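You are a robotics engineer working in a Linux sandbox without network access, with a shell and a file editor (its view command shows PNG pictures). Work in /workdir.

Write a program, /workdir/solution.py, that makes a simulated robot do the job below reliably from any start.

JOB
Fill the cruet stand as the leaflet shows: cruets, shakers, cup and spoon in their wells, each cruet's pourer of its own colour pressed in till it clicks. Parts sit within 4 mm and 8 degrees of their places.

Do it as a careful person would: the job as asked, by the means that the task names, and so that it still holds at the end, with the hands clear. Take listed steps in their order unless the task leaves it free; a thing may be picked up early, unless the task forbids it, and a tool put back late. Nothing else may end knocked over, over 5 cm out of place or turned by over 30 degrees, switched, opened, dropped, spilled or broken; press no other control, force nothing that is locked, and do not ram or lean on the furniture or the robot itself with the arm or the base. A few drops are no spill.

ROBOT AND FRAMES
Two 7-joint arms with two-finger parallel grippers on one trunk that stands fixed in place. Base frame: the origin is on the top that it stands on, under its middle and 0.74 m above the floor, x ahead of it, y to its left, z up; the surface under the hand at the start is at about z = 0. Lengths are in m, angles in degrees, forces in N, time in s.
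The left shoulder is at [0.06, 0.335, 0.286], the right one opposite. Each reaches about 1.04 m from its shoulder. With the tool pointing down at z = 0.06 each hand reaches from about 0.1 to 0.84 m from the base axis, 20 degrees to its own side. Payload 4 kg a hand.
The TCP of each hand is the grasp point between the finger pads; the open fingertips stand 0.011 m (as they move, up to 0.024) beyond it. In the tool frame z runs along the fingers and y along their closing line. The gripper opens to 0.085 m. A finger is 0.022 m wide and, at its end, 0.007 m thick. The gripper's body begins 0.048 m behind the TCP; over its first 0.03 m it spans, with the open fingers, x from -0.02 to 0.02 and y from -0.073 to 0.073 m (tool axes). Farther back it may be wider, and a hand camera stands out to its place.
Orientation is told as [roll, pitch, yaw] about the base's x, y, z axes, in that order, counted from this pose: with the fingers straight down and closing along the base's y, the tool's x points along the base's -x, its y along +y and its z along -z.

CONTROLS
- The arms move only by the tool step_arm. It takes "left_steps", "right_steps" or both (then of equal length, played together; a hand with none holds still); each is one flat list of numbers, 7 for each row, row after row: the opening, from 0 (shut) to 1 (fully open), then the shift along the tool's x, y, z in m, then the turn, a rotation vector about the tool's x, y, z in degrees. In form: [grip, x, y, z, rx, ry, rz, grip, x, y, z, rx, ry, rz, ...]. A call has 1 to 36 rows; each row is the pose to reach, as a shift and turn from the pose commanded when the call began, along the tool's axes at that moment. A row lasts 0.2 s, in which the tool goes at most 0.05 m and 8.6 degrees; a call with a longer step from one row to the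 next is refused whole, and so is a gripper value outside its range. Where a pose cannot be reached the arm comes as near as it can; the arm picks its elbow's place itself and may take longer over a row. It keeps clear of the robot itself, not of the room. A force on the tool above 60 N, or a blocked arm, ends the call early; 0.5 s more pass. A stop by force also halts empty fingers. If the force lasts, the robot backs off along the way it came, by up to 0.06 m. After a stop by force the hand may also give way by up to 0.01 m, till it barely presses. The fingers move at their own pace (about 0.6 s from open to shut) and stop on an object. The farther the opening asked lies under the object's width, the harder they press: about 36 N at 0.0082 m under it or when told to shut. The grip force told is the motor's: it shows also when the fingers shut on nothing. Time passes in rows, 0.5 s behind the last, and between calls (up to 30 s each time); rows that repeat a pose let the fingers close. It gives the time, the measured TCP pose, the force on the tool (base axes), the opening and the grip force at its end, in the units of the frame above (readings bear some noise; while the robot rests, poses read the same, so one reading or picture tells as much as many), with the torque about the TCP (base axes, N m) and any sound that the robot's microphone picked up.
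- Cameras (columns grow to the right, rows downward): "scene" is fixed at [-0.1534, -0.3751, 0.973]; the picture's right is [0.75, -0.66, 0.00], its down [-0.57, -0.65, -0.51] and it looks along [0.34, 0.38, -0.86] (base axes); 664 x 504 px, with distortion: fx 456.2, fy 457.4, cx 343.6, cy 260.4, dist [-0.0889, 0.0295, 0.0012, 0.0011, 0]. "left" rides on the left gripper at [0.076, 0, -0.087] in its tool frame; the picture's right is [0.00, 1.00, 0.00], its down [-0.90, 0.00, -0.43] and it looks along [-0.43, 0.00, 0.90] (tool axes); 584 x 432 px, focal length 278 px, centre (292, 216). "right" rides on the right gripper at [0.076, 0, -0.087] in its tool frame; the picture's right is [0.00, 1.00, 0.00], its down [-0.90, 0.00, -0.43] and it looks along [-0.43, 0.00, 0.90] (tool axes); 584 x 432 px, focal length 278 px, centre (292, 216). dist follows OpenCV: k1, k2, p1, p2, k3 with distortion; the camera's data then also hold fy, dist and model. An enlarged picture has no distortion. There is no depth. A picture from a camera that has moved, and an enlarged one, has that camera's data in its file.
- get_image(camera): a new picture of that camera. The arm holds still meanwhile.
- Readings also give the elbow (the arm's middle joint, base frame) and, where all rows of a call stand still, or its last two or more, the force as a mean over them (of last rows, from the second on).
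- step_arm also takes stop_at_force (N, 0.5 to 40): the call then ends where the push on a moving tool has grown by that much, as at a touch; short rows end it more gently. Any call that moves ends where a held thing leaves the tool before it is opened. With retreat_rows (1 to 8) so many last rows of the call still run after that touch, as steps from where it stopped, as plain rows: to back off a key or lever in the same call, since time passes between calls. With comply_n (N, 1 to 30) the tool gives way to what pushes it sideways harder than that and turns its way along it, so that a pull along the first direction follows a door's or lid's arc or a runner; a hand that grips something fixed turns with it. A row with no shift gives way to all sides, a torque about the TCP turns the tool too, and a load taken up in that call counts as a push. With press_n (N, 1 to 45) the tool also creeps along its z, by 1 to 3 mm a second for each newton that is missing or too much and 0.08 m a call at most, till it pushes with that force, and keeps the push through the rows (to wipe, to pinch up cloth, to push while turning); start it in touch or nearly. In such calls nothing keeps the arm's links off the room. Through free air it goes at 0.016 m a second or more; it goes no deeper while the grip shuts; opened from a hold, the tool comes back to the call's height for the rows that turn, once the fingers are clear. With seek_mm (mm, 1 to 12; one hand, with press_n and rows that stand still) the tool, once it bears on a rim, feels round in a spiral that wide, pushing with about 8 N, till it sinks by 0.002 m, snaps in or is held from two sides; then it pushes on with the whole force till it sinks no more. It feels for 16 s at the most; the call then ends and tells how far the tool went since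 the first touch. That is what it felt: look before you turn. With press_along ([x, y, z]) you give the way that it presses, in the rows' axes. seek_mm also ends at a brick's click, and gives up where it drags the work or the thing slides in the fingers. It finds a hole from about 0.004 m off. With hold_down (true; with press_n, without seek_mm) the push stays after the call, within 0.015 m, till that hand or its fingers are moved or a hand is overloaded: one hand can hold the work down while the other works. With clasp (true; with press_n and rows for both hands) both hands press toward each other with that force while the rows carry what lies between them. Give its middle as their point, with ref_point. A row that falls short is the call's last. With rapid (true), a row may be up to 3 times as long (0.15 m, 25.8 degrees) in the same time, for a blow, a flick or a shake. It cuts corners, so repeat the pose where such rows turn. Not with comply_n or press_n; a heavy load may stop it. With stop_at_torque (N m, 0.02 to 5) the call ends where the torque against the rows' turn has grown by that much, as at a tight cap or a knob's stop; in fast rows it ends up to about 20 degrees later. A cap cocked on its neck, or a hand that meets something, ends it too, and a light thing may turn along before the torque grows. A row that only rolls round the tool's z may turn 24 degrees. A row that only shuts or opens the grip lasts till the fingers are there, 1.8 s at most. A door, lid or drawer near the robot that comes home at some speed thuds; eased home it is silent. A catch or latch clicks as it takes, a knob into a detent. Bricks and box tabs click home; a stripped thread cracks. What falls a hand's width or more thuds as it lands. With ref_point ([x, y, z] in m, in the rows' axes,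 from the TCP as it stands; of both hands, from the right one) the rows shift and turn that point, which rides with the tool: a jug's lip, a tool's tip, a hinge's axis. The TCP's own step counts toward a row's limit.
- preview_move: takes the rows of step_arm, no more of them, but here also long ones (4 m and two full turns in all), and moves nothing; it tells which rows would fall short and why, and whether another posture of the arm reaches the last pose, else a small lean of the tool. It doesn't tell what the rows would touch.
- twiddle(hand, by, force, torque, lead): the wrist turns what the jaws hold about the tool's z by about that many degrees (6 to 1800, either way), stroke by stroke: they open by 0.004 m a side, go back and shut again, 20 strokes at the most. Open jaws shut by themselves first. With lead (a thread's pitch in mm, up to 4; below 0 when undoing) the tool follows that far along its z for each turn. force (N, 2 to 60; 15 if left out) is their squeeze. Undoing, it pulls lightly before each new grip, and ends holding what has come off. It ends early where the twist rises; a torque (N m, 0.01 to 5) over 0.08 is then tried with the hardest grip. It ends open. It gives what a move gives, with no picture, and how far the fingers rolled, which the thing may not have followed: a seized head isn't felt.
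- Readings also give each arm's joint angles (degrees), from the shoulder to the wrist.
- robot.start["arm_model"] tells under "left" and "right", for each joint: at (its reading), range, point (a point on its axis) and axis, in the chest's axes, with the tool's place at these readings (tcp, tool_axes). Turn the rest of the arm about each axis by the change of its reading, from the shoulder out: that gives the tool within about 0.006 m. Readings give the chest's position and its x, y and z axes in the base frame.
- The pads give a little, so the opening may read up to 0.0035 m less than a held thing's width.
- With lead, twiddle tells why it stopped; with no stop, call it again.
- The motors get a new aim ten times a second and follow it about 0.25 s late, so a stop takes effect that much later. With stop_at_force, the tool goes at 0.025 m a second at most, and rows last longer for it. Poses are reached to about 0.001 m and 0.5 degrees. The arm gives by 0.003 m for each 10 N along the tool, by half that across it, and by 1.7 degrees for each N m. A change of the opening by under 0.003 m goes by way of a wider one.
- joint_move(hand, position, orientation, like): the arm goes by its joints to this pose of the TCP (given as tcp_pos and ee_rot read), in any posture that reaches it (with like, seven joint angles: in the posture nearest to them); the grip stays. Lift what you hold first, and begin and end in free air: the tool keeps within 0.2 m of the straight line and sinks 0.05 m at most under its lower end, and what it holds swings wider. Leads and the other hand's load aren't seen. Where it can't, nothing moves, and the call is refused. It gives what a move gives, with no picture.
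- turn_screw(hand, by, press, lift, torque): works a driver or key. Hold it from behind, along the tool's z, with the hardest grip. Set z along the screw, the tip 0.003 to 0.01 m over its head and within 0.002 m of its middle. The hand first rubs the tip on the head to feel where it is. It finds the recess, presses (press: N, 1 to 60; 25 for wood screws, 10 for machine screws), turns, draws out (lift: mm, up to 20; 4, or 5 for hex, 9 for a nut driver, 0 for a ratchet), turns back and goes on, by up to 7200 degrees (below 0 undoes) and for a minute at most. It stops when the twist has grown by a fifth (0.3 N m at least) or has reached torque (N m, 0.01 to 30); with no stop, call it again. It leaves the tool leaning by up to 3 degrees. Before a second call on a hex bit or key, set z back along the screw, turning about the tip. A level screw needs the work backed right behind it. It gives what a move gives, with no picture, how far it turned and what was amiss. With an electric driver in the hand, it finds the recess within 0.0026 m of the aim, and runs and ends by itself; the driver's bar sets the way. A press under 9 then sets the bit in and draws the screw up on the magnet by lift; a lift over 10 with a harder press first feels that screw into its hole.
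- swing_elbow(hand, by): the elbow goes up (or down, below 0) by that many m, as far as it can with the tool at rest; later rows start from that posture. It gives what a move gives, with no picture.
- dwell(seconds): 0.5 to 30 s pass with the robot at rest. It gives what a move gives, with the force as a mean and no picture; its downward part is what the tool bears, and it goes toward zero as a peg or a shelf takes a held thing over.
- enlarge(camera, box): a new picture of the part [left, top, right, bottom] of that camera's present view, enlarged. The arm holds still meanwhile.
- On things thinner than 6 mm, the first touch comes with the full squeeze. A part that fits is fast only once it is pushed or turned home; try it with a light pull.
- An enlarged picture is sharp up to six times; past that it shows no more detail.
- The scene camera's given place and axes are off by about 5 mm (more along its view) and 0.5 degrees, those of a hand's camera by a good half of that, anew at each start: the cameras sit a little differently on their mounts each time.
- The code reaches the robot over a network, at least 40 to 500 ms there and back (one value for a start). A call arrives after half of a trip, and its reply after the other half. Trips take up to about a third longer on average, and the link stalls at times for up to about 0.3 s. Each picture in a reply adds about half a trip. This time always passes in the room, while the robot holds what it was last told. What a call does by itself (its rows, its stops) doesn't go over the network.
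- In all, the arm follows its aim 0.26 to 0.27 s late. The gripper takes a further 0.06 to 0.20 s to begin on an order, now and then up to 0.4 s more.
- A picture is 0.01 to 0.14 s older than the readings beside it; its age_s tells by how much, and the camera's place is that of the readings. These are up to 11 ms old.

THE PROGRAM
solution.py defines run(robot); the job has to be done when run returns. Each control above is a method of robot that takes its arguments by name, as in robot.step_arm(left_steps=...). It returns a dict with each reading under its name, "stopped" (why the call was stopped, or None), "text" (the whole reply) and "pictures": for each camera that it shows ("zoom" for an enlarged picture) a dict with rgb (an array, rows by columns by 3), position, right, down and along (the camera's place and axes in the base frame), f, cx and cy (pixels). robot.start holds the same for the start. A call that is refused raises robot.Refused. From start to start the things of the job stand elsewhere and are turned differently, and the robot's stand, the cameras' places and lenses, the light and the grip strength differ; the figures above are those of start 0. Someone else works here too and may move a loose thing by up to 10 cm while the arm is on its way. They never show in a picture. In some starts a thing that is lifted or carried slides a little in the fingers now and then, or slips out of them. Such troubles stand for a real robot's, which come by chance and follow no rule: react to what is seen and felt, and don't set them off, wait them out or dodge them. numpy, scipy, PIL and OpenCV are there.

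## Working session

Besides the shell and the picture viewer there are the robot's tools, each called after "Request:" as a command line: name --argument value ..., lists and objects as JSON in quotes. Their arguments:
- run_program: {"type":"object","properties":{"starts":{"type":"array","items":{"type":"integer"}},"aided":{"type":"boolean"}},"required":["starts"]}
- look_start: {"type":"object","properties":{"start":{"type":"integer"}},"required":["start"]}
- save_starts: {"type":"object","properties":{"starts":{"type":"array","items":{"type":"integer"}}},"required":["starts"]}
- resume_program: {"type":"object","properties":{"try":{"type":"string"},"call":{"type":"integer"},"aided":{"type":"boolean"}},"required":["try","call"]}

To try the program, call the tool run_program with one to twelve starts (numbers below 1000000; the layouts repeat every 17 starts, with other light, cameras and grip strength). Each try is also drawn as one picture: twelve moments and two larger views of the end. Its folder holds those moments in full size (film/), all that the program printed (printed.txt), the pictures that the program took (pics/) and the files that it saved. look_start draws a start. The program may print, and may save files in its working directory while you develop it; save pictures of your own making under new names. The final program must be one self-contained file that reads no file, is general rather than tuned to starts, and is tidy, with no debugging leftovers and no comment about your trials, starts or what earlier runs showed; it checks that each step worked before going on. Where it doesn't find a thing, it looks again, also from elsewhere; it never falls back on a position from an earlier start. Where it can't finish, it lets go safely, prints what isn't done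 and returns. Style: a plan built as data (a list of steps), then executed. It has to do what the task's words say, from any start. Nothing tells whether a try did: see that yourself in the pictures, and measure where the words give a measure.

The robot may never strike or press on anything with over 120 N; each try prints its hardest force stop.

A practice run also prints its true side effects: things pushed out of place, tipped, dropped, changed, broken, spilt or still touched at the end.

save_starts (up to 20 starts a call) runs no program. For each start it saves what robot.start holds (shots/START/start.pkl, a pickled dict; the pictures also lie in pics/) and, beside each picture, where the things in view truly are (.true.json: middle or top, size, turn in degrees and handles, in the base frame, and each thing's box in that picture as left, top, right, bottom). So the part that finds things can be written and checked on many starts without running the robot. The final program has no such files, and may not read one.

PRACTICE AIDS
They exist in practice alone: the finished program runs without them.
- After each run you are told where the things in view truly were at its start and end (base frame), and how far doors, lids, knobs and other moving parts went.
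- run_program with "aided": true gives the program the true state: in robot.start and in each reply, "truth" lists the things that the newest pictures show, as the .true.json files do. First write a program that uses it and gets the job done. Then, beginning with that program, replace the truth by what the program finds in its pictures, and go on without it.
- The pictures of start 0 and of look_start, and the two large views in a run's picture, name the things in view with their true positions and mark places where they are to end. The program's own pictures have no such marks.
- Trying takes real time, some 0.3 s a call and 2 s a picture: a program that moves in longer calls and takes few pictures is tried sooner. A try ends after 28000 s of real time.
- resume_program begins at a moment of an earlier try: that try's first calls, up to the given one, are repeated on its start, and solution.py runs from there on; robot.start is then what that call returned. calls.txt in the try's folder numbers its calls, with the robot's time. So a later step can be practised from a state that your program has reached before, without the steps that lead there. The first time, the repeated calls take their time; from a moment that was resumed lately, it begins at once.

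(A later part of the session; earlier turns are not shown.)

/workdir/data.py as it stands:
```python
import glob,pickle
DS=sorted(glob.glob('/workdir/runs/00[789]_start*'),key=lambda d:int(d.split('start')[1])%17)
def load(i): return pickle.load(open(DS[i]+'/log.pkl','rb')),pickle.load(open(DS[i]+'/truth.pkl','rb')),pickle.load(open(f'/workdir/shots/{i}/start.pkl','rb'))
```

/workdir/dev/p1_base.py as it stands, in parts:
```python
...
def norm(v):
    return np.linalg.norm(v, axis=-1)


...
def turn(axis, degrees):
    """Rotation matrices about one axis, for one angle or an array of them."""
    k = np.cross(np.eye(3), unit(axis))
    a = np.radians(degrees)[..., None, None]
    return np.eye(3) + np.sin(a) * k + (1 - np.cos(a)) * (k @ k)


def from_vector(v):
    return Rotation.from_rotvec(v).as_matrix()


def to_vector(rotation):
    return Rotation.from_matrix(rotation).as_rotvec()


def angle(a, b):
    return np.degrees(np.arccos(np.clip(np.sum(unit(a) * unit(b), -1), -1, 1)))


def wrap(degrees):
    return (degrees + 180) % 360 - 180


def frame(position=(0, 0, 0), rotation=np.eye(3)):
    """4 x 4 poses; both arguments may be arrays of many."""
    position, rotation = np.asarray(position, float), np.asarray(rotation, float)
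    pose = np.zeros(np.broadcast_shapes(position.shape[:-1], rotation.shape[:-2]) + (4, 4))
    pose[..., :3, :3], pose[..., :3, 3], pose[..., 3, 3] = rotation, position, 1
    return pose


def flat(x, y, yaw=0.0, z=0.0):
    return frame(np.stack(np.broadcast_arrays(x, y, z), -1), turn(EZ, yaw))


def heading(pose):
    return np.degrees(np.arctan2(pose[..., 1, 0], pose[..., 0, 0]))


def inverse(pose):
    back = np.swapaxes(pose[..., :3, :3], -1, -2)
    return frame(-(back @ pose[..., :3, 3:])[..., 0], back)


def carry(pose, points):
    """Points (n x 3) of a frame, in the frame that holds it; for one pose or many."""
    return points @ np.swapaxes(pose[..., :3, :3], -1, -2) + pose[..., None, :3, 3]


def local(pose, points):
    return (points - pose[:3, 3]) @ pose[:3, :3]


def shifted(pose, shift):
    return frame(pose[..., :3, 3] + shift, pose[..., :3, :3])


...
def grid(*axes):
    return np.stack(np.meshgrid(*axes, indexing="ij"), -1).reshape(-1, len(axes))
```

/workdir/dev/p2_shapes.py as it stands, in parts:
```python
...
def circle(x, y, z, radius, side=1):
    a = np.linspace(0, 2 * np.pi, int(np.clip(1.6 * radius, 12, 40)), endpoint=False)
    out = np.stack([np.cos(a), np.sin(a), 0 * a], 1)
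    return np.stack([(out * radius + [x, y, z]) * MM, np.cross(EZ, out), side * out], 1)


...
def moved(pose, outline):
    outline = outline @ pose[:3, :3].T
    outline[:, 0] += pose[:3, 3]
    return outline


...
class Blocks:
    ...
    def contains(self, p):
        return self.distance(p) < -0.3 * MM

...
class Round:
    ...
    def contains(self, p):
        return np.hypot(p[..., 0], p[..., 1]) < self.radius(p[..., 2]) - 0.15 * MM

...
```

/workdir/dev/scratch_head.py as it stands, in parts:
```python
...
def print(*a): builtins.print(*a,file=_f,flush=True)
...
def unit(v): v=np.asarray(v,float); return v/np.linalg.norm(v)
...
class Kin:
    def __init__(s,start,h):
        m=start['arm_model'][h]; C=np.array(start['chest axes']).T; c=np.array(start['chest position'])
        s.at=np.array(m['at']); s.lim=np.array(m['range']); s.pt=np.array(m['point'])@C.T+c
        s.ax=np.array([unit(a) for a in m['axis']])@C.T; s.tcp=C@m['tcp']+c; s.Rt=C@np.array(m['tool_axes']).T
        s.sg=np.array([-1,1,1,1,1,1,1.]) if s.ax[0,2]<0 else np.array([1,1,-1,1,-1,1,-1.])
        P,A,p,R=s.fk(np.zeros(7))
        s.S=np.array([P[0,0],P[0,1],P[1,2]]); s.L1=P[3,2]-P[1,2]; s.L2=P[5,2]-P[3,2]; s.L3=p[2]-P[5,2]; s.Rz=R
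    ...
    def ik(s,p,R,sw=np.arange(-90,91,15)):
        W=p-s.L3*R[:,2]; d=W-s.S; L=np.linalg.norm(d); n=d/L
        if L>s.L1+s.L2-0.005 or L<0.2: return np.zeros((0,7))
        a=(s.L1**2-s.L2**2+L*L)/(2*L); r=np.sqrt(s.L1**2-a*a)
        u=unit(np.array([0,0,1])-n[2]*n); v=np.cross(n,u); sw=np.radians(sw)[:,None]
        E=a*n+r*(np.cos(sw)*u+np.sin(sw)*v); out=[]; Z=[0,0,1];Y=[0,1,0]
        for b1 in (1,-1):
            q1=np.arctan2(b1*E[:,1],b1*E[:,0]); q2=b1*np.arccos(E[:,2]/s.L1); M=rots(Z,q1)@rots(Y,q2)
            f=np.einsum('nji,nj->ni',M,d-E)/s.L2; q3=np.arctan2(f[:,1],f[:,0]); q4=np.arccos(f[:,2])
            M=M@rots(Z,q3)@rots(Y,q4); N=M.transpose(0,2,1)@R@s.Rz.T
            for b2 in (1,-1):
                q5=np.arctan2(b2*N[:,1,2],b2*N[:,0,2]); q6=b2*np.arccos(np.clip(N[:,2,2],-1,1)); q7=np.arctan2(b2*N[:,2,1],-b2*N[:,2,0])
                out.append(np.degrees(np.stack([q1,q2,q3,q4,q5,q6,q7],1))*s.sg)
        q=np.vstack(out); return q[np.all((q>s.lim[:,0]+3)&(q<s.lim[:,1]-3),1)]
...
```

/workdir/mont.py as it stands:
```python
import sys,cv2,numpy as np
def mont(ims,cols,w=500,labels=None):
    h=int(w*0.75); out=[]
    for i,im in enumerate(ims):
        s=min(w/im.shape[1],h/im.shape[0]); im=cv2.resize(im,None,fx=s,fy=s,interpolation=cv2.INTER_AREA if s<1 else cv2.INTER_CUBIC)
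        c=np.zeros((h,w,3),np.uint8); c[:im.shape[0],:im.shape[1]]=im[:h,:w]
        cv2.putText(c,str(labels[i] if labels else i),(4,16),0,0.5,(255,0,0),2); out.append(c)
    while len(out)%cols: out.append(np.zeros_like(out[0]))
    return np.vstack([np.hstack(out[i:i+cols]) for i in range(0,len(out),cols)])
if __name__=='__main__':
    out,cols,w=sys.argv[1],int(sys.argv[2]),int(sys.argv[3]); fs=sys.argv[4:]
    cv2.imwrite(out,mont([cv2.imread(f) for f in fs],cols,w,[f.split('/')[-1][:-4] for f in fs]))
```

```bash
cd /workdir && grep -n -B4 -A1 heard runs/011_start0/out.txt | cut -c1-160; python3 - <<'E'
import pickle,cv2
from mont import mont
L=[p for p in pickle.load(open('runs/011_start0/log.pkl','rb')) if not p['tag'].startswith('t ')]
L+=[p for p in pickle.load(open('runs/010_start0/log.pkl','rb')) if p['tag'].startswith('hand') and 'salt' in p['tag']]
cv2.imwrite('tmp/a.png',mont([p['rgb'][...,::-1] for p in L],5,400,[f"{i} {p['tag']}" for i,p in enumerate(L)]))
E
```

```text
78-    rel p [0.3592, -0.033, 0.1623] F [0.3, 0.5, 0.0] M [-0.01, 0.01, -0.01] w 0.0268 36.2 None {}
79-    rel p [0.3593, -0.033, 0.1604] F [-0.8, 0.2, 0.0] M [0.0, 0.01, 0.02] w 0.0268 35.3 None {}
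80-    rel p [0.3591, -0.0329, 0.1591] F [-0.9, -0.7, -1.2] M [-0.02, 0.0, 0.02] w 0.0268 35.6 None {}
81-    rel p [0.359, -0.0332, 0.1581] F [-0.1, -0.1, 0.6] M [0.02, -0.01, 0.0] w 0.0268 36.5 None {}
82:    rel p [0.3592, -0.0335, 0.1567] F [-0.9, -1.7, 2.3] M [-0.28, -0.01, -0.02] w 0.0268 35.7 None {'heard': 'snap'}
83-    rel p [0.3597, -0.0331, 0.1566] F [-0.2, -1.1, 5.3] M [-0.39, 0.04, 0.03] w 0.0268 35.8 None {}
--
128-    rel p [0.3726, 0.1666, 0.1632] F [-0.6, -0.2, -0.2] M [0.01, 0.02, 0.0] w 0.0266 35.8 None {}
129-    rel p [0.3719, 0.1673, 0.1619] F [-0.6, -0.9, -0.3] M [-0.02, 0.04, 0.01] w 0.0266 35.6 None {}
130-    rel p [0.3716, 0.167, 0.1593] F [-1.1, -0.1, 0.3] M [-0.02, 0.0, -0.02] w 0.0266 35.7 None {}
131-    rel p [0.3724, 0.1664, 0.1582] F [-0.7, 0.0, 0.0] M [0.05, 0.01, 0.01] w 0.0266 36.1 None {}
132:    rel p [0.3716, 0.1669, 0.1569] F [-1.9, 0.5, 0.9] M [-0.05, 0.18, -0.01] w 0.0266 35.4 None {'heard': 'snap'}
133-    rel p [0.3718, 0.167, 0.157] F [-2.5, 0.7, 2.9] M [-0.07, 0.12, 0.0] w 0.0266 35.7 None {}
```

View /workdir/tmp/a.png

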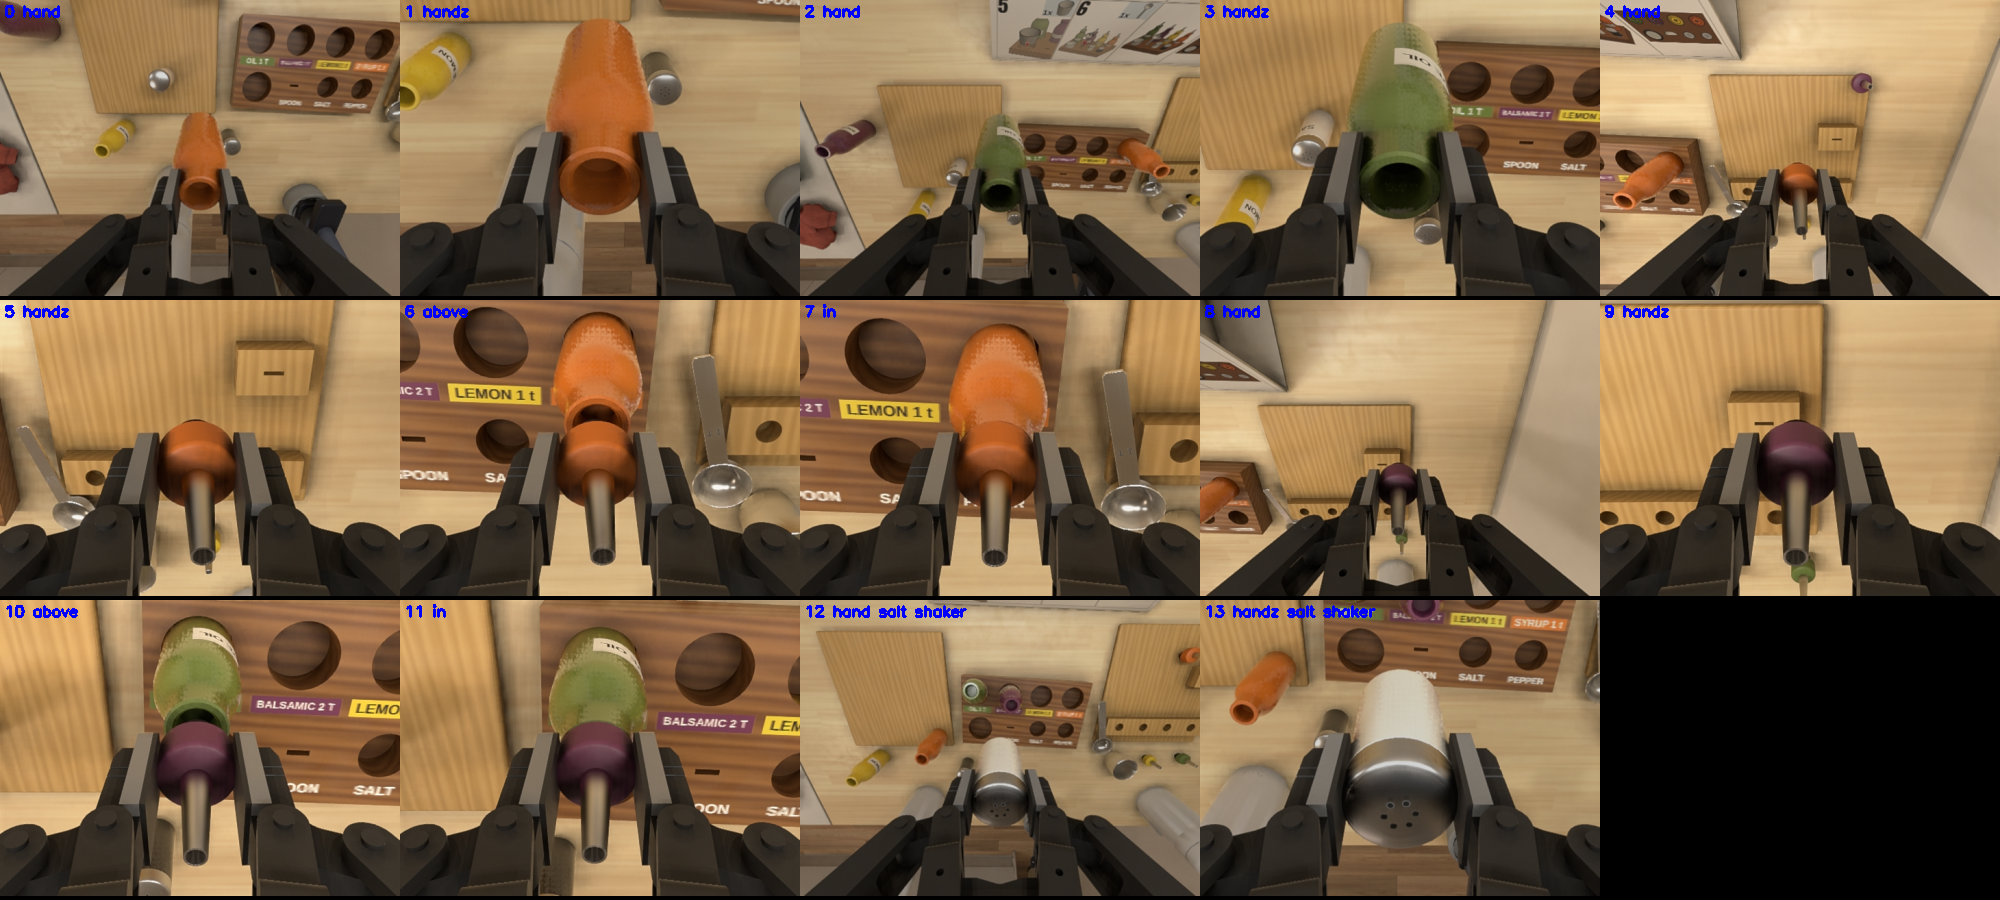

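```bash
cd /workdir
python3 - <<'E'
from data import *
from mont import mont
import cv2,numpy as np
exec(open('dev/base0.py').read())
ims=[];lab=[]
for i in range(17):
    L,T,S=load(i)
    o=[]
    for h in('left','right'):
        P=[p for p in L if p['hand']==h and p['tag']=='stand'][0]
        ims.append(P['rgb'][:300,92:492,::-1].copy()); lab.append(f'{i}{h[0]}')
        tp,tR=P['tcp']; o.append((P['f'],np.round(tR.T@(P['position']-tp)*1e3).tolist(),np.round(tR.T@P['along'],2).tolist()))
    if i<6: print(i,o)
cv2.imwrite('tmp/a.png',mont(ims,7,285,lab))
E
```

```text
0 [(278.4, [77.0, -2.0, -85.0], [-0.43, 0.0, 0.9]), (278.4, [76.0, 0.0, -87.0], [-0.43, -0.0, 0.9])]
1 [(278.4, [75.0, -1.0, -86.0], [-0.43, 0.0, 0.9]), (278.4, [76.0, 1.0, -87.0], [-0.43, 0.0, 0.9])]
2 [(278.4, [75.0, -0.0, -86.0], [-0.43, -0.0, 0.9]), (278.4, [77.0, 1.0, -87.0], [-0.43, -0.0, 0.9])]
3 [(278.4, [76.0, -2.0, -86.0], [-0.43, 0.0, 0.9]), (278.4, [76.0, 0.0, -87.0], [-0.43, 0.0, 0.9])]
4 [(278.4, [78.0, 1.0, -85.0], [-0.43, 0.0, 0.9]), (278.4, [77.0, -1.0, -87.0], [-0.43, 0.0, 0.9])]
5 [(278.4, [77.0, 0.0, -86.0], [-0.43, -0.0, 0.9]), (278.4, [76.0, -1.0, -87.0], [-0.43, -0.0, 0.9])]
```

View /workdir/tmp/a.png

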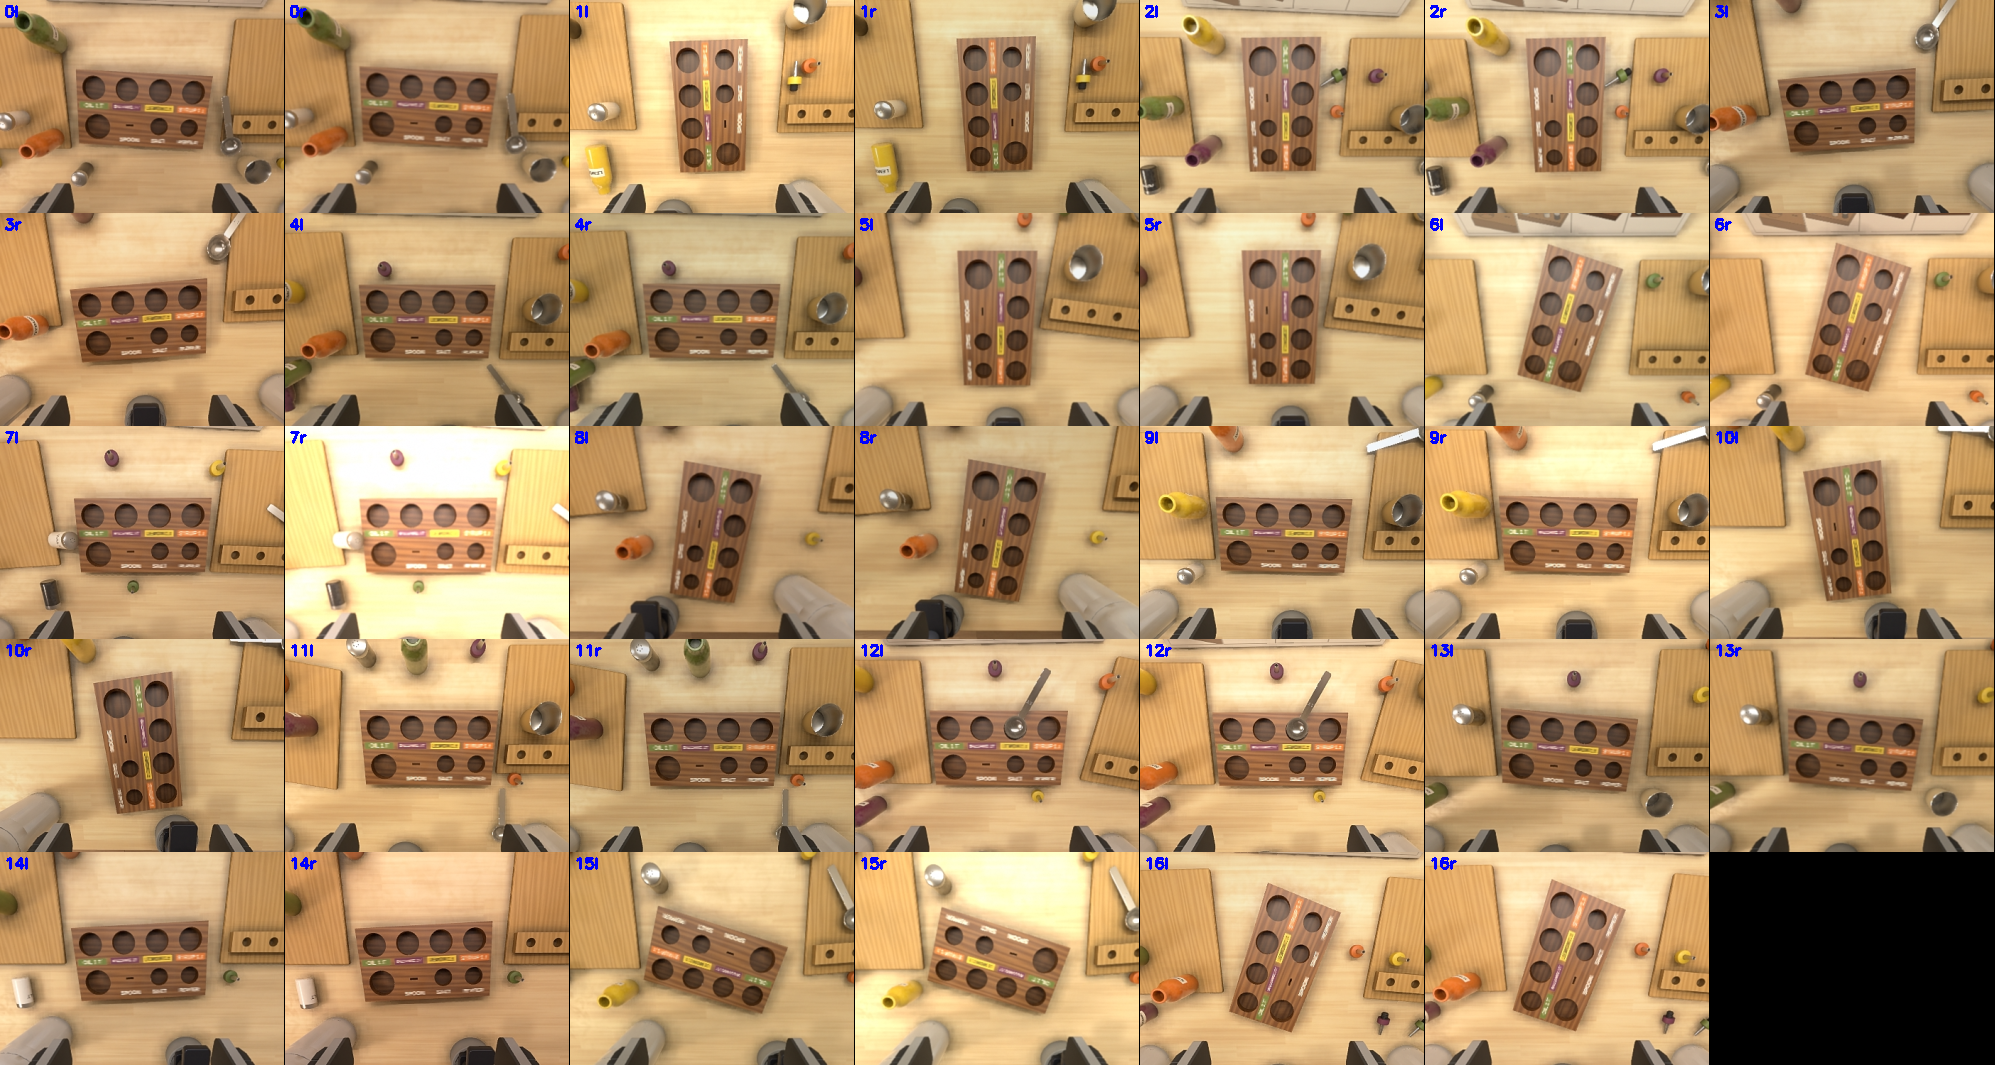

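```bash
cd /workdir && cat > dev/p3_arm.py <<'E'


# ---------------------------------------------------------------- the robot's own body
# A capsule is a row of two end points and a radius.

HANDS = ("left", "right")
DOWN = np.diag([-1.0, 1.0, -1.0])
FULL_OPENING = 85 * MM
TRUNK = np.array([(0, 0, 10, 0, 0, 30, 58), (0, 0, 60, 0, 0, 200, 50), (-30, 0, 60, -30, 0, 900, 30)]) * MM


def other(hand):
    return HANDS[hand == "left"]


def fingertip(width):
    """How far the fingertips stand beyond the TCP at this opening."""
    return np.sqrt((57.15 * MM) ** 2 - (width / 2 - 6 * MM) ** 2) - 33.15 * MM


def finger_capsules(width):
    h, t = width / 2 / MM, fingertip(width) / MM
    bend_y, bend_z = np.interp(h, [0, 42.5], [56, 62]), np.interp(h, [0, 42.5], [-60, -88])
    one = np.array(
        [(x, h + 3.5, t - 3, x, h + 3.5, t - 36, 3.5) for x in (-8, 0, 8)]
        + [(x, h + 7, t - 14, x, h + 9, t - 38, 6) for x in (-5.5, 5.5)]
        + [(x, h + 9, t - 45, x, 13, -72, 8) for x in (-11, 11)]
        + [(0, h + 12, t - 44, 0, h + 22, t - 50, 11), (0, h + 22, t - 50, 0, bend_y, bend_z, 11),
           (0, bend_y, bend_z, 0, 31, -88, 11)])
    return np.vstack([one, one * [1, -1, 1, 1, -1, 1, 1]]) * MM


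PALM = np.array([(0, -24, -68, 0, 24, -68, 21), (0, -24, -88, 0, 24, -88, 23), (0, 0, -120, 0, 0, -150, 42),
                 (-41, 0, -92, -41, 0, -105, 20)]) * MM
CAMERA_BODY = np.array([(81, 0, -97, 50, 0, -120, 22), (56, -28, -150, 56, 28, -150, 27)]) * MM


def placed(pose, capsules):
    return np.hstack([carry(pose, capsules[:, :3]), carry(pose, capsules[:, 3:6]), capsules[:, 6:]])


def beads(capsules):
    """Spheres (rows of a centre and a radius) that fill capsules."""
    rows = []
    for capsule in capsules:
        a, b, radius = capsule[:3], capsule[3:6], capsule[6]
        count = int(np.ceil(norm(b - a) / max(radius, 7 * MM))) + 1
        rows.append(np.column_stack([np.linspace(a, b, count), np.full(count, radius)]))
    return np.vstack(rows)


def hand_beads(width):
    return beads(np.vstack([finger_capsules(width), PALM, CAMERA_BODY]))


class Kinematics:
    """One arm's joints; every method takes many postures at once."""
    LINK_RADII = np.array([52, 56, 50, 46]) * MM

    def __init__(self, start, hand):
        model = start["arm_model"][hand]
        chest = frame(start["chest position"], np.transpose(start["chest axes"]))
        self.rest, self.limits = np.array(model["at"]), np.array(model["range"])
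        self.points = carry(chest, np.array(model["point"]))
        self.axes = unit(model["axis"]) @ chest[:3, :3].T
        self.tool = chest @ frame(model["tcp"], np.transpose(model["tool_axes"]))
        points, axes, self.upright = self.forward(np.zeros(7))
        self.signs = np.sign(axes @ (EY + EZ))
        self.shoulder = np.append(points[0, :2], points[1, 2])
        self.upper, self.fore, self.hand = np.diff([*points[1::2, 2], self.upright[2, 3]])

    def forward(self, q):
        """Points on the joints' axes, these axes, and the tool's pose."""
        spin, shift, points, axes = np.eye(3), np.zeros(q.shape[:-1] + (3,)), [], []
        for i in range(7):
            points.append(spin @ self.points[i] + shift)
            spin = spin @ turn(self.axes[i], q[..., i] - self.rest[i])
            axes.append(spin @ self.axes[i])
            shift = points[-1] - spin @ self.points[i]
        return np.stack(points, -2), np.stack(axes, -2), frame(shift, spin) @ self.tool

    def skeleton(self, q):
        """Foot, shoulder, elbow, wrist and flange, and the tool's pose."""
        points, _, tool = self.forward(q)
        fixed = np.broadcast_to([self.shoulder * [1, 1, 0], self.shoulder], q.shape[:-1] + (2, 3))
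        flange = carry(tool, np.array([[0, 0, -0.16]]))
        return np.concatenate([fixed, points[..., 3:6:2, :], flange], -2), tool

    def capsules(self, q):
        joints = self.skeleton(q)[0]
        return np.column_stack([joints[:-1], joints[1:], self.LINK_RADII])

    def follow(self, q, goal, rounds=3):
        """The postures that the arm slides into on its way from q to nearby tool poses."""
        for _ in range(rounds):
            points, axes, tool = self.forward(q)
            rates = np.concatenate([np.cross(axes, tool[..., None, :3, 3] - points), axes], -1)
            error = np.concatenate([goal[..., :3, 3] - tool[..., :3, 3],
                                    np.cross(tool[..., :3, :3], goal[..., :3, :3], axis=-2).sum(-1) / 2], -1)
            pull = np.linalg.solve(np.swapaxes(rates, -1, -2) @ rates + 1e-5 * np.eye(6), error[..., None])
            q = q + np.degrees(rates @ pull)[..., 0]
        return q

    def slack(self, q):
        """Degrees left to the nearest joint limit."""
        return np.minimum(q - self.limits[:, 0], self.limits[:, 1] - q).min(-1)

    def may_reach(self, goal):
        span = norm(goal[..., :3, 3] - self.hand * goal[..., :3, 2] - self.shoulder)
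        return (span > 0.25) & (span < self.upper + self.fore - 0.012)

    def postures(self, goal, swings=np.arange(-75, 76, 15)):
        """All postures for one tool pose, with the elbow swung by these angles from the top."""
        if not self.may_reach(goal):
            return np.zeros((0, 7))
        wrist = goal[:3, 3] - self.hand * goal[:3, 2] - self.shoulder
        span, along = norm(wrist), unit(wrist)
        foot = (self.upper ** 2 - self.fore ** 2 + span ** 2) / (2 * span)
        top = unit(EZ - along[2] * along) * np.sqrt(self.upper ** 2 - foot ** 2)
        elbow = foot * along + turn(along, swings) @ top

        def aim(direction, side):
            return (np.degrees(np.arctan2(side * direction[:, 1], side * direction[:, 0])),
                    side * angle(direction, EZ))

        found = []
        for shoulder_side, wrist_side in itertools.product((1, -1), repeat=2):
            q1, q2 = aim(elbow, shoulder_side)
            spin = turn(EZ, q1) @ turn(EY, q2)
            q3, q4 = aim(np.einsum("nji,nj->ni", spin, wrist - elbow), 1)
            left = np.swapaxes(spin @ turn(EZ, q3) @ turn(EY, q4), 1, 2) @ goal[:3, :3] @ self.upright[:3, :3].T
            q5, q6 = aim(left[:, :, 2], wrist_side)
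            q7 = aim(left[:, 2] * [-1, 1, 1], wrist_side)[0]
            found.append(np.stack([q1, q2, q3, q4, q5, q6, q7], 1) * self.signs)
        q = np.vstack(found)
        q = self.follow(q[self.slack(q) > 0], goal)
        return q[(self.slack(q) > 3) & (norm(self.forward(q)[2][:, :3, 3] - goal[:3, 3]) < MM)]
E
cat > dev/p4_vision.py <<'E'


# ---------------------------------------------------------------- pictures

class Thing:
    def __init__(self, name, shape, tone, pose=None):
        self.name, self.shape, self.tone, self.pose = name, shape, tone, pose

    def at(self, pose):
        return Thing(self.name, self.shape, self.tone, pose)

    @property
    def centre(self):
        return carry(self.pose, self.shape.centre[None])[0]

    def distance(self, points):
        return self.shape.distance(local(self.pose, points))


class Lens:
    """Where a hand camera sits on its gripper, and by how much its focal length is off."""

    def __init__(self, picture, tool):
        axes = np.transpose([picture["right"], picture["down"], picture["along"]])
        self.mount = inverse(tool) @ frame(picture["position"], Rotation.from_matrix(axes).as_matrix())
        self.stretch = 1.0
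        self.white = None


def sample(image, pixels):
    pixels = np.nan_to_num(pixels).astype(np.float32)
    values = cv2.remap(image, pixels.reshape(len(pixels), -1, 2), None, cv2.INTER_LINEAR, borderMode=cv2.BORDER_REPLICATE)
    return values.reshape(pixels.shape[:-1] + image.shape[2:])


class View:
    """One picture of a hand camera, with the robot's own body masked out."""
    CONTRAST = np.array([[0.2, 0.3, 0.1], [1.0, -1.0, 0.0], [0.0, 0.8, -0.8]], np.float32)
    AROUND = unit([p for p in grid(*[(-1, 0, 1)] * 3) if p.any()])

    def __init__(self, picture, lens, tool, body):
        self.lens, self.tool, self.focal = lens, tool, picture["f"]
        self.middle = np.array([picture["cx"], picture["cy"]]) - 0.5
        self.rgb = cv2.GaussianBlur(np.asarray(picture["rgb"], np.float32), (0, 0), 0.8)
        self.features = self.rgb @ self.CONTRAST.T * np.float32(150 / np.percentile(self.rgb[..., 1], 75))
        self.open = np.zeros(self.rgb.shape[:2], np.uint8)
        self.open[3:-3, 3:-3] = 1
        for capsule in body:
            hull = np.linspace(capsule[:3], capsule[3:6], 6)[:, None] + self.AROUND * capsule[6] * 1.08
            hull = hull[local(self.pose, hull)[..., 2] > 0.02]
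            if len(hull) > 2:
                cv2.fillConvexPoly(self.open, cv2.convexHull(self.project(hull).astype(np.int32)), 0)
        self.open = cv2.erode(self.open, np.ones((5, 5), np.uint8))
        self.tones = {}

    @property
    def pose(self):
        return self.tool @ self.lens.mount

    @property
    def f(self):
        return self.focal * self.lens.stretch

    def project(self, points):
        seen = local(self.pose, points)
        return self.middle + self.f * seen[..., :2] / np.maximum(seen[..., 2:], 1e-3)

    def sees(self, points, things=()):
        """Which points lie in the open part of the picture with none of the things before them."""
        if not len(points):
            return np.zeros(0, bool)
        free = sample(self.open, self.project(points)) > 0
        rays = unit(self.pose[:3, 3] - points)
        for thing in things:
            offset = thing.centre - points
            middle = np.sum(offset * rays, 1)
            half = np.sqrt(np.maximum(thing.shape.reach ** 2 - norm(offset) ** 2 + middle ** 2, 0))
            test = free & (half > 0) & (middle + half > 2 * MM)
            if test.any():
                steps = np.geomspace(np.maximum(middle - half, 1.5 * MM)[test], (middle + half)[test], 24, axis=1)
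                probes = points[test, None] + steps[..., None] * rays[test, None]
                free[test] = ~thing.shape.contains(local(thing.pose, probes)).any(1)
        return free

    def outline(self, thing, others=()):
        """The thing's edges that show here: places, pixels, outward directions and pixels per metre."""
        edges = moved(thing.pose, thing.shape.outline(local(thing.pose, self.pose[:3, 3])))
        edges = edges[self.sees(edges[:, 0], [thing, *others])]
        pixels = self.project(edges[:, 0])
        along, outward = (self.project(edges[:, 0] + 1e-4 * edges[:, i]) - pixels for i in (1, 2))
        normals = unit(along[:, ::-1] * [1, -1])
        normals *= np.where(np.sum(normals * outward, 1) < 0, -1, 1)[:, None]
        return edges[:, 0], pixels, normals, self.f / local(self.pose, edges[:, 0])[:, 2]

    def edge_near(self, pixels, normals, reach):
        """How far along each normal the best edge lies (pixels), and how clear it is (0 to 1)."""
        steps = np.linspace(-1.2, 1.2, 19)
        middles = pixels[:, None] + (steps * reach[:, None])[..., None] * normals[:, None]
        half = (np.maximum(reach * 0.1, 0.9)[:, None] * normals)[:, None]
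        strength = norm(sample(self.features, middles + half) - sample(self.features, middles - half))
        before, here, after = strength[:, :-2], strength[:, 1:-1], strength[:, 2:]
        worth = (here >= before) * (here >= after) * here / (here + 12) * np.exp(-steps[1:-1] ** 2)
        best = worth.argmax(1)
        before, here, after, worth = (v[np.arange(len(best)), best] for v in (before, here, after, worth))
        between_steps = np.clip((after - before) / (4 * here - 2 * before - 2 * after + 1e-6), -0.5, 0.5)
        return (steps[best + 1] + between_steps * (steps[1] - steps[0])) * reach, (worth > 0) * here / (here + 8)


def fit(thing, views, freedom, reaches, others=(), lens=None):
    """Move a thing till its edges meet those in the pictures.

    freedom holds one shift and turn (base axes, about the thing's centre) in each column, as large as
    is likely. The edges are sought within each of the reaches in turn. A given lens is adjusted too.
    """
    thing = thing.at(thing.pose)
    lens_freedom = np.array([4 * MM] * 3 + [0.01] * 3 + [0.01]) if lens else np.zeros(0)
    gone = np.zeros(freedom.shape[1] + len(lens_freedom))
    for reach in reaches:
        rates, misses, weights, scales = [], [], [], []
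        for view in views:
            places, pixels, normals, density = view.outline(thing, others)
            if not len(places):
                continue
            span = np.maximum(reach * density, 1.5)
            miss, clear = view.edge_near(pixels, normals, span)
            radial = np.sum(normals * (pixels - view.middle), 1)
            slope = np.column_stack([normals, -radial / view.f]) * density[:, None]
            pull = slope @ view.pose[:3, :3].T
            rate = np.hstack([pull, np.cross(places - thing.centre, pull)]) @ freedom
            if lens:
                own = np.column_stack([-slope, -np.cross(local(view.pose, places), slope), radial])
                rate = np.hstack([rate, own * lens_freedom * (view.lens is lens)])
            rates.append(rate), misses.append(miss), scales.append(0.3 * span)
            weights.append(clear / (1.0 + (0.3 * span) ** 2))
        if not rates:
            break
        rates, misses, weights, scales = map(np.concatenate, (rates, misses, weights, scales))
        step = np.zeros(len(gone))
        for softness in (3, 1.5, 1, 1):
            trust = weights / (1 + ((misses - rates @ step) / (softness * scales)) ** 2) ** 2
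            step = np.linalg.solve((rates.T * trust) @ rates + np.eye(len(gone)), (rates.T * trust) @ misses - gone)
        gone += step
        twist = freedom @ step[:freedom.shape[1]]
        thing.pose = frame(thing.centre + twist[:3], from_vector(twist[3:])) @ shifted(thing.pose, -thing.centre)
        if lens:
            change = step[freedom.shape[1]:] * lens_freedom
            lens.mount = lens.mount @ frame(change[:3], from_vector(change[3:6]))
            lens.stretch *= 1 + change[6]
    return thing.pose


def leeway(shift, lift, tilt, yaw):
    """A freedom for fit: sideways and upward in mm, tilting and turning in degrees."""
    return np.diag([shift * MM, shift * MM, lift * MM, *np.radians([tilt, tilt, yaw])])
E
cat > dv.py <<'E'
"""dev helpers"""
import sys,glob,pickle,time
for f in sorted(glob.glob('/workdir/dev/p[0-9]_*.py')): exec(compile(open(f).read(),f,'exec'))
from data import load
from mont import mont
np.set_printoptions(precision=2,suppress=True,linewidth=160)
NAMES={'cup':'steel mixing cup','spoon':'steel tablespoon','stand':'cruet stand'}
def mkviews(L,S):
    K={h:Kinematics(S,h) for h in HANDS}; lens={}; V=[]
    for P in L:
        h=P['hand']; tool=frame(*P['tcp'])
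        if h not in lens: lens[h]=Lens(P,tool)
        o=other(h)
        body=np.vstack([TRUNK,placed(tool,np.vstack([finger_capsules(P['width']),PALM])),K[h].capsules(P['q'][h])[:3],K[o].capsules(P['q'][o]),placed(K[o].forward(P['q'][o])[2],np.vstack([finger_capsules(0.085),PALM,CAMERA_BODY]))])
        v=View(P,lens[h],tool,body); v.tag=P['tag']; v.hand=h; v.raw=P['rgb']; V.append(v)
    return V,lens
def draw(v,things,z=2,mask=False,crop=None,others=()):
    im=cv2.resize(np.ascontiguousarray(v.raw[...,::-1]),None,fx=z,fy=z,interpolation=cv2.INTER_CUBIC)
    if mask:
        m=cv2.resize(v.open,None,fx=z,fy=z,interpolation=cv2.INTER_NEAREST)==0; im[m]=im[m]*0.7+np.array([70,20,0])
    for t in things:
        if t.pose is None: continue
        for p in v.outline(t,[o for o in others if o.name!=t.name and o.pose is not None])[1]: cv2.circle(im,tuple(np.round(((p+0.5)*z-0.5)*16).astype(int)),18,(255,0,0) if 'stand' not in t.name else (255,255,0),-1,cv2.LINE_AA,4)
    if crop is not None:
        c=(v.project(crop.centre[None])[0]+0.5)*z; r=crop.shape.reach*1.15*v.f/local(v.pose,crop.centre)[2]*z
        im=cv2.getRectSubPix(im,(int(r*2.66),int(r*2)),(float(c[0]),float(c[1])))
    return im
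E
cat > t7.py <<'E'
from dv import *
out={}
for i in range(17):
    L,T,S=load(i); t0=time.time(); V,lens=mkviews(L,S); t1=time.time()
    t=T['cruet stand']; st=Thing('stand',STAND,'walnut',flat(*t['centre'][:2],t['yaw']))
    s=f'{i} '
    for h in HANDS:
        m0=lens[h].mount.copy()
        vs=[v for v in V if v.hand==h and v.tag in('stand','survey')]
        p=fit(st,vs,leeway(10,0,0,3),np.array([12,9,6,4,3,2,1.5,1,1])*MM,lens=lens[h])
        d=inverse(m0)@lens[h].mount
        s+=f"| {h[0]} {(p[:2,3]-st.pose[:2,3])*1e3} {wrap(heading(p)-t['yaw']):.2f} m{d[:3,3]*1e3} {np.degrees(to_vector(d[:3,:3]))} {lens[h].stretch:.4f}"
    print(s,f'{t1-t0:.1f} {time.time()-t1:.1f}'); st.pose=p
    out[i]=(st.pose,{h:(l.mount,l.stretch) for h,l in lens.items()})
    if i==8: cv2.imwrite('tmp/a.png',mont([draw(v,[st],mask=True) for v in V if v.tag in('stand','survey')][:12],4,500))
pickle.dump(out,open('tmp/calib.pkl','wb'))
E
python3 t7.py
```

```text
0 | l [-0.32 -0.17] 0.23 m[1.05 3.33 1.14] [ 0.1  -0.03 -0.2 ] 0.9991| r [-0.18 -0.26] 0.13 m[-0.16  0.43  4.28] [-0.46  0.13 -0.11] 0.9960 0.2 0.2
1 | l [ 0.26 -0.05] -0.25 m[ 1.76 -0.55 -6.98] [-0.01  0.03 -0.05] 0.9985| r [0.11 0.04] -0.25 m[-1.87  0.52 -1.83] [-0.16  0.04 -0.08] 1.0003 0.3 0.2
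2 | l [-0.26  0.25] -0.22 m[-1.8  -2.35 -0.51] [-0.19  0.2   0.08] 0.9995| r [-0.29  0.32] -0.20 m[-0.51 -0.77  1.93] [0.01 0.13 0.07] 0.9983 0.2 0.2
3 | l [ 0.43 -0.07] 0.13 m[ 8.24 -4.2   2.46] [ 0.05 -0.18  0.35] 0.9974| r [ 0.17 -0.41] 0.18 m[1.3  2.18 1.79] [ 0.05 -0.02  0.22] 1.0007 0.2 0.2
4 | l [-0.17  0.16] -0.00 m[-0.19  4.63 -0.62] [ 0.07 -0.24  0.06] 0.9952| r [0.11 0.1 ] -0.04 m[-0.11  4.38  2.12] [0.01 0.17 0.01] 0.9971 0.2 0.2
5 | l [-0.12 -0.45] 0.25 m[-0.27  0.35  4.13] [ 0.07  0.11 -0.08] 0.9960| r [-0.26 -0.24] 0.21 m[ 1.1   0.69 -0.29] [-0.07  0.07  0.09] 0.9989 0.2 0.2
6 | l [-0.33 -0.06] -0.38 m[ 1.64 -1.05 -2.12] [ 0.03  0.25 -0.16] 0.9997| r [-0.13 -0.05] -0.41 m[-2.45 -1.49  0.7 ] [-0.03 -0.05 -0.08] 0.9983 0.3 0.2
7 | l [ 0.17 -0.25] 0.27 m[-2.82  0.87  1.24] [ 0.05 -0.03 -0.17] 1.0009| r [ 0.13 -0.41] 0.21 m[-1.6   1.24  5.27] [ 0.25 -0.02  0.01] 0.9959 0.2 0.2
8 | l [-0.42  0.42] 0.00 m[-0.69 -1.51 -2.97] [0.21 0.07 0.08] 0.9959| r [-0.45  0.49] -0.02 m[ 0.34 -0.14 -1.52] [-0.04  0.06 -0.08] 0.9960 0.2 0.2
9 | l [-0.07 -0.16] 0.11 m[-2.08  2.76 -0.49] [ 0.24 -0.01 -0.24] 0.9969| r [ 0.07 -0.23] 0.15 m[-2.76  0.04  6.43] [ 0.02  0.17 -0.25] 0.9964 0.2 0.2
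10 | l [0.38 0.17] -0.20 m[ 0.22  4.7  -2.31] [ 0.16  0.17 -0.14] 0.9987| r [0.31 0.39] -0.15 m[0.27 0.02 1.51] [ 0.01  0.02 -0.3 ] 0.9978 0.2 0.2
11 | l [-0.19  0.  ] 0.03 m[-2.09 -0.4   4.33] [-0.09 -0.13 -0.32] 0.9948| r [-0.42 -0.18] 0.05 m[ 0.53 -1.3   0.43] [-0.07 -0.15  0.14] 0.9992 0.2 0.2
12 | l [ 0.02 -0.12] -0.00 m[-4.42  0.23  2.07] [-0.12  0.03  0.08] 1.0010| r [-0.1  -0.17] 0.03 m[ 0.38 -0.07 -2.66] [0.11 0.16 0.08] 0.9982 0.2 0.2
13 | l [ 0.18 -0.02] -0.26 m[-4.1  -1.81  1.92] [ 0.13  0.41 -0.04] 1.0003| r [ 0.19 -0.12] -0.36 m[-2.59 -1.35 -1.2 ] [0.14 0.05 0.19] 0.9959 0.2 0.2
14 | l [-0.08  0.41] -0.28 m[2.01 0.86 1.99] [ 0.02 -0.17  0.06] 0.9986| r [0.03 0.38] -0.27 m[1.99 0.52 3.61] [0.17 0.13 0.03] 1.0019 0.2 0.2
15 | l [-0.42  0.28] -0.41 m[ 0.34  0.15 -2.44] [-0.19 -0.39 -0.24] 1.0002| r [-0.49  0.17] -0.42 m[-1.69 -0.22 -1.87] [ 0.04  0.09 -0.09] 0.9932 0.2 0.2
16 | l [-0.31 -0.05] 0.08 m[ 0.93  0.12 -2.12] [ 0.15 -0.    0.08] 1.0017| r [-0.64  0.17] 0.14 m[ 3.03 -1.36  3.36] [-0.19  0.2  -0.03] 0.9997 0.2 0.2
```

View /workdir/tmp/a.png

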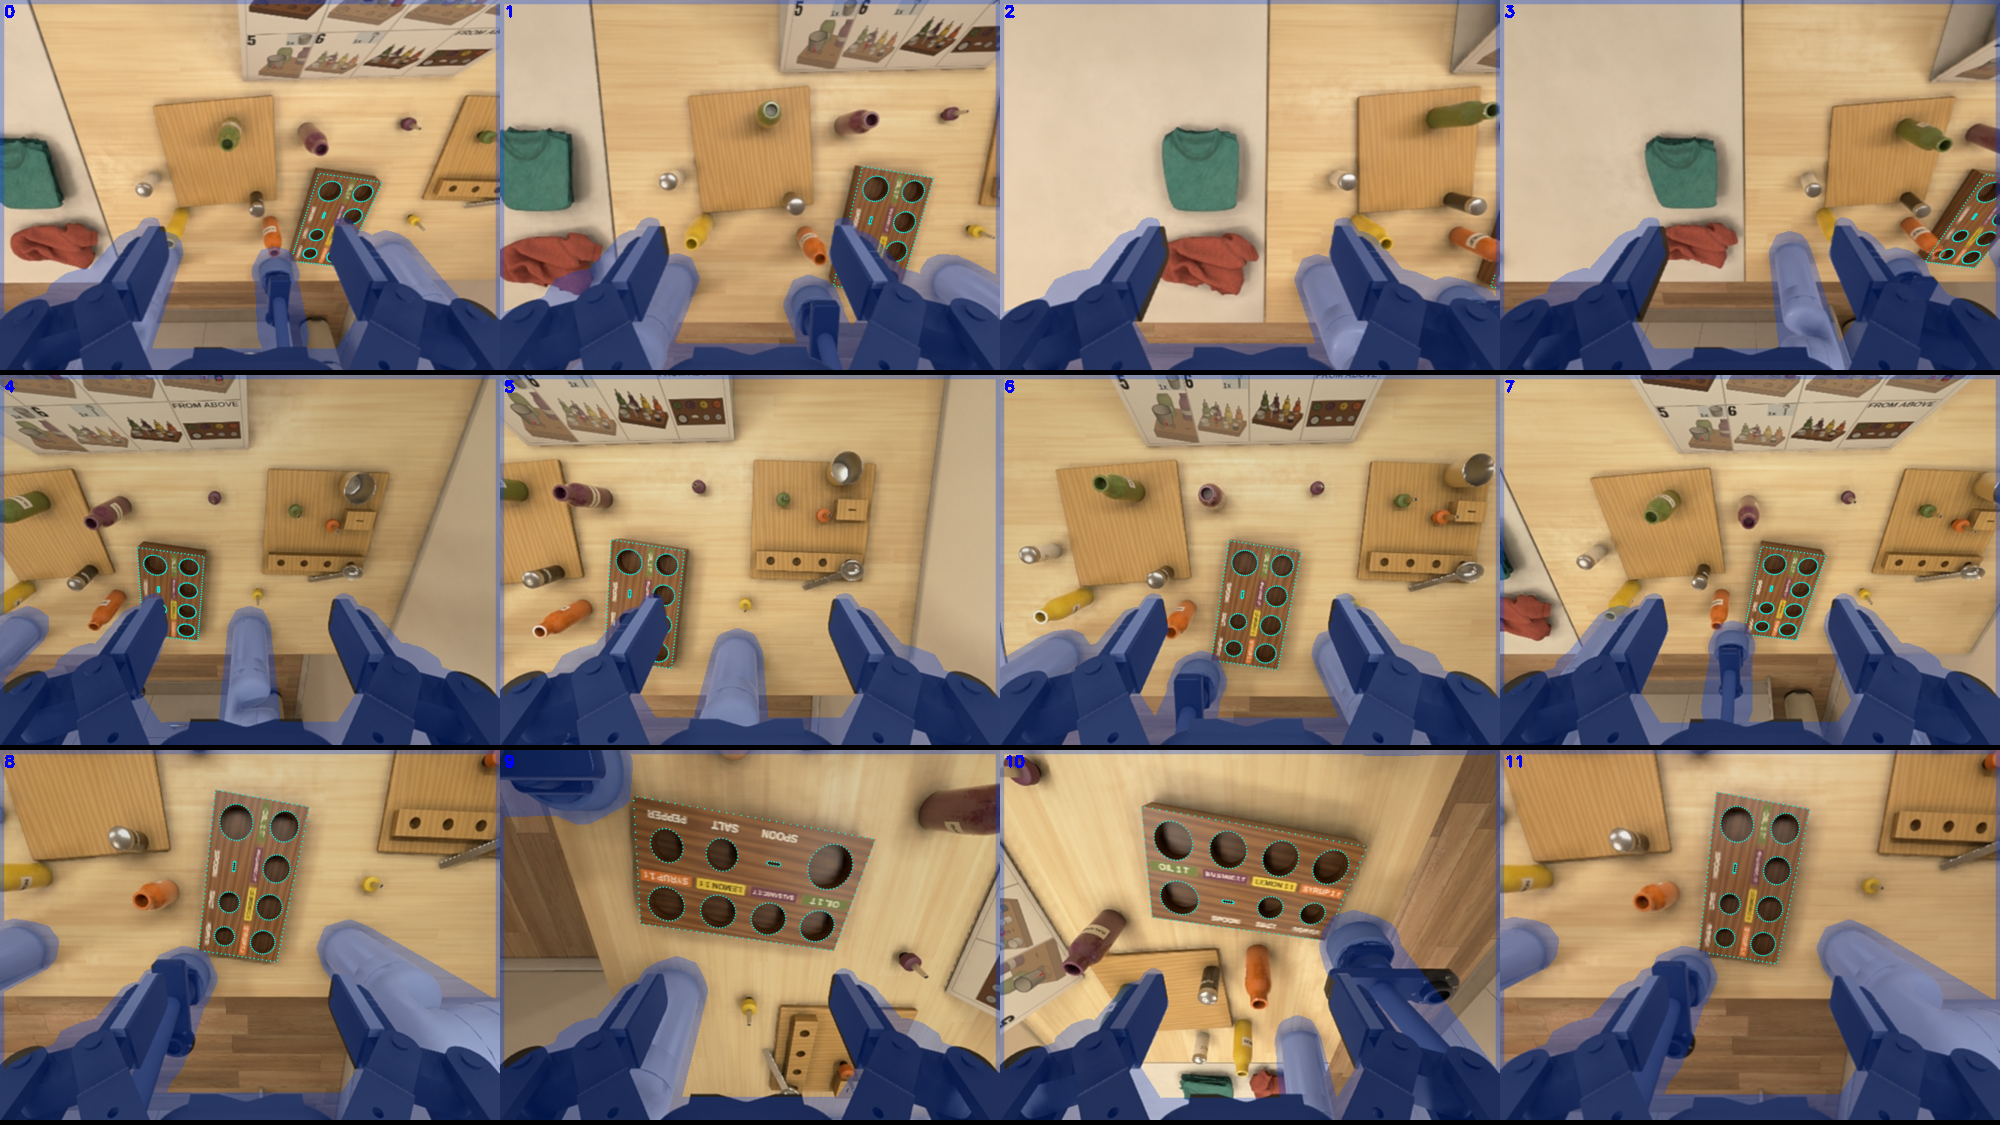

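```bash
cd /workdir && cat >> dv.py <<'E'
def getviews(i):
    L,T,S=load(i); V,lens=mkviews(L,S); sp,c=pickle.load(open('/workdir/tmp/calib.pkl','rb'))[i]
    for h in lens: lens[h].mount,lens[h].stretch=c[h]
    for v in V: v.mask()
    return V,T,Thing('stand',STAND,'walnut',sp),S
E
python3 - <<'E'
s=open('/workdir/dev/p4_vision.py').read()
a=s.index("        self.open = np.zeros(self.rgb.shape[:2], np.uint8)"); b=s.index("        self.tones = {}")
body=s[a:b].replace("for capsule in body","for capsule in self.body")
s=s[:a]+"        self.body, self.tones = body, {}\n        self.mask()\n\n    def mask(self):\n"+body+s[b+len("        self.tones = {}\n"):]
open('/workdir/dev/p4_vision.py','w').write(s)
E
cat > t8.py <<'E'
from dv import *
c=[]
for i in range(17):
    V,T,st,S=getviews(i)
    for v in V:
        pts=np.array([[0,0,0.05],[0,0,0.15],[0,0,0.25],[0,0,0.35]]); u=v.project(pts)
        ok=(u[:,0]>20)&(u[:,0]<564)&(u[:,1]>10)&(u[:,1]<420)&(local(v.pose,pts)[:,2]>0.05)
        v.body=v.body[3:]; v.mask()
        n=(ok&v.sees(pts)).sum()
        d=v.pose[:3,3]
        if n>=3: c.append((n,abs(d[1])/abs(d[0]),i,v))
c.sort(key=lambda t:(-t[0],-t[1]))
ims=[]
for n,a,i,v in c[:2]+[x for x in c if x[0]==3][:2]:
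    im=draw(v,[],2)
    for z in np.arange(0,0.45,0.05):
        p=v.project(np.array([[-0.05,0,z],[0,0,z],[0.05,0,z]]))*2
        for k,q in enumerate(p): cv2.circle(im,tuple(q.astype(int)),3,[(255,0,0),(0,255,0),(0,0,255)][k],-1)
        cv2.putText(im,str(int(round(z*100))),tuple(p[2].astype(int)),0,0.6,(0,0,255),2)
    ims.append(im); print(i,v.tag,v.pose[:3,3])
cv2.imwrite('tmp/a.png',mont(ims,2,950))
E
python3 t8.py
```

```text
10 stand [0.25 0.08 0.46]
9 stand [0.27 0.02 0.45]
10 stand [0.25 0.08 0.46]
9 stand [0.27 0.02 0.45]
```

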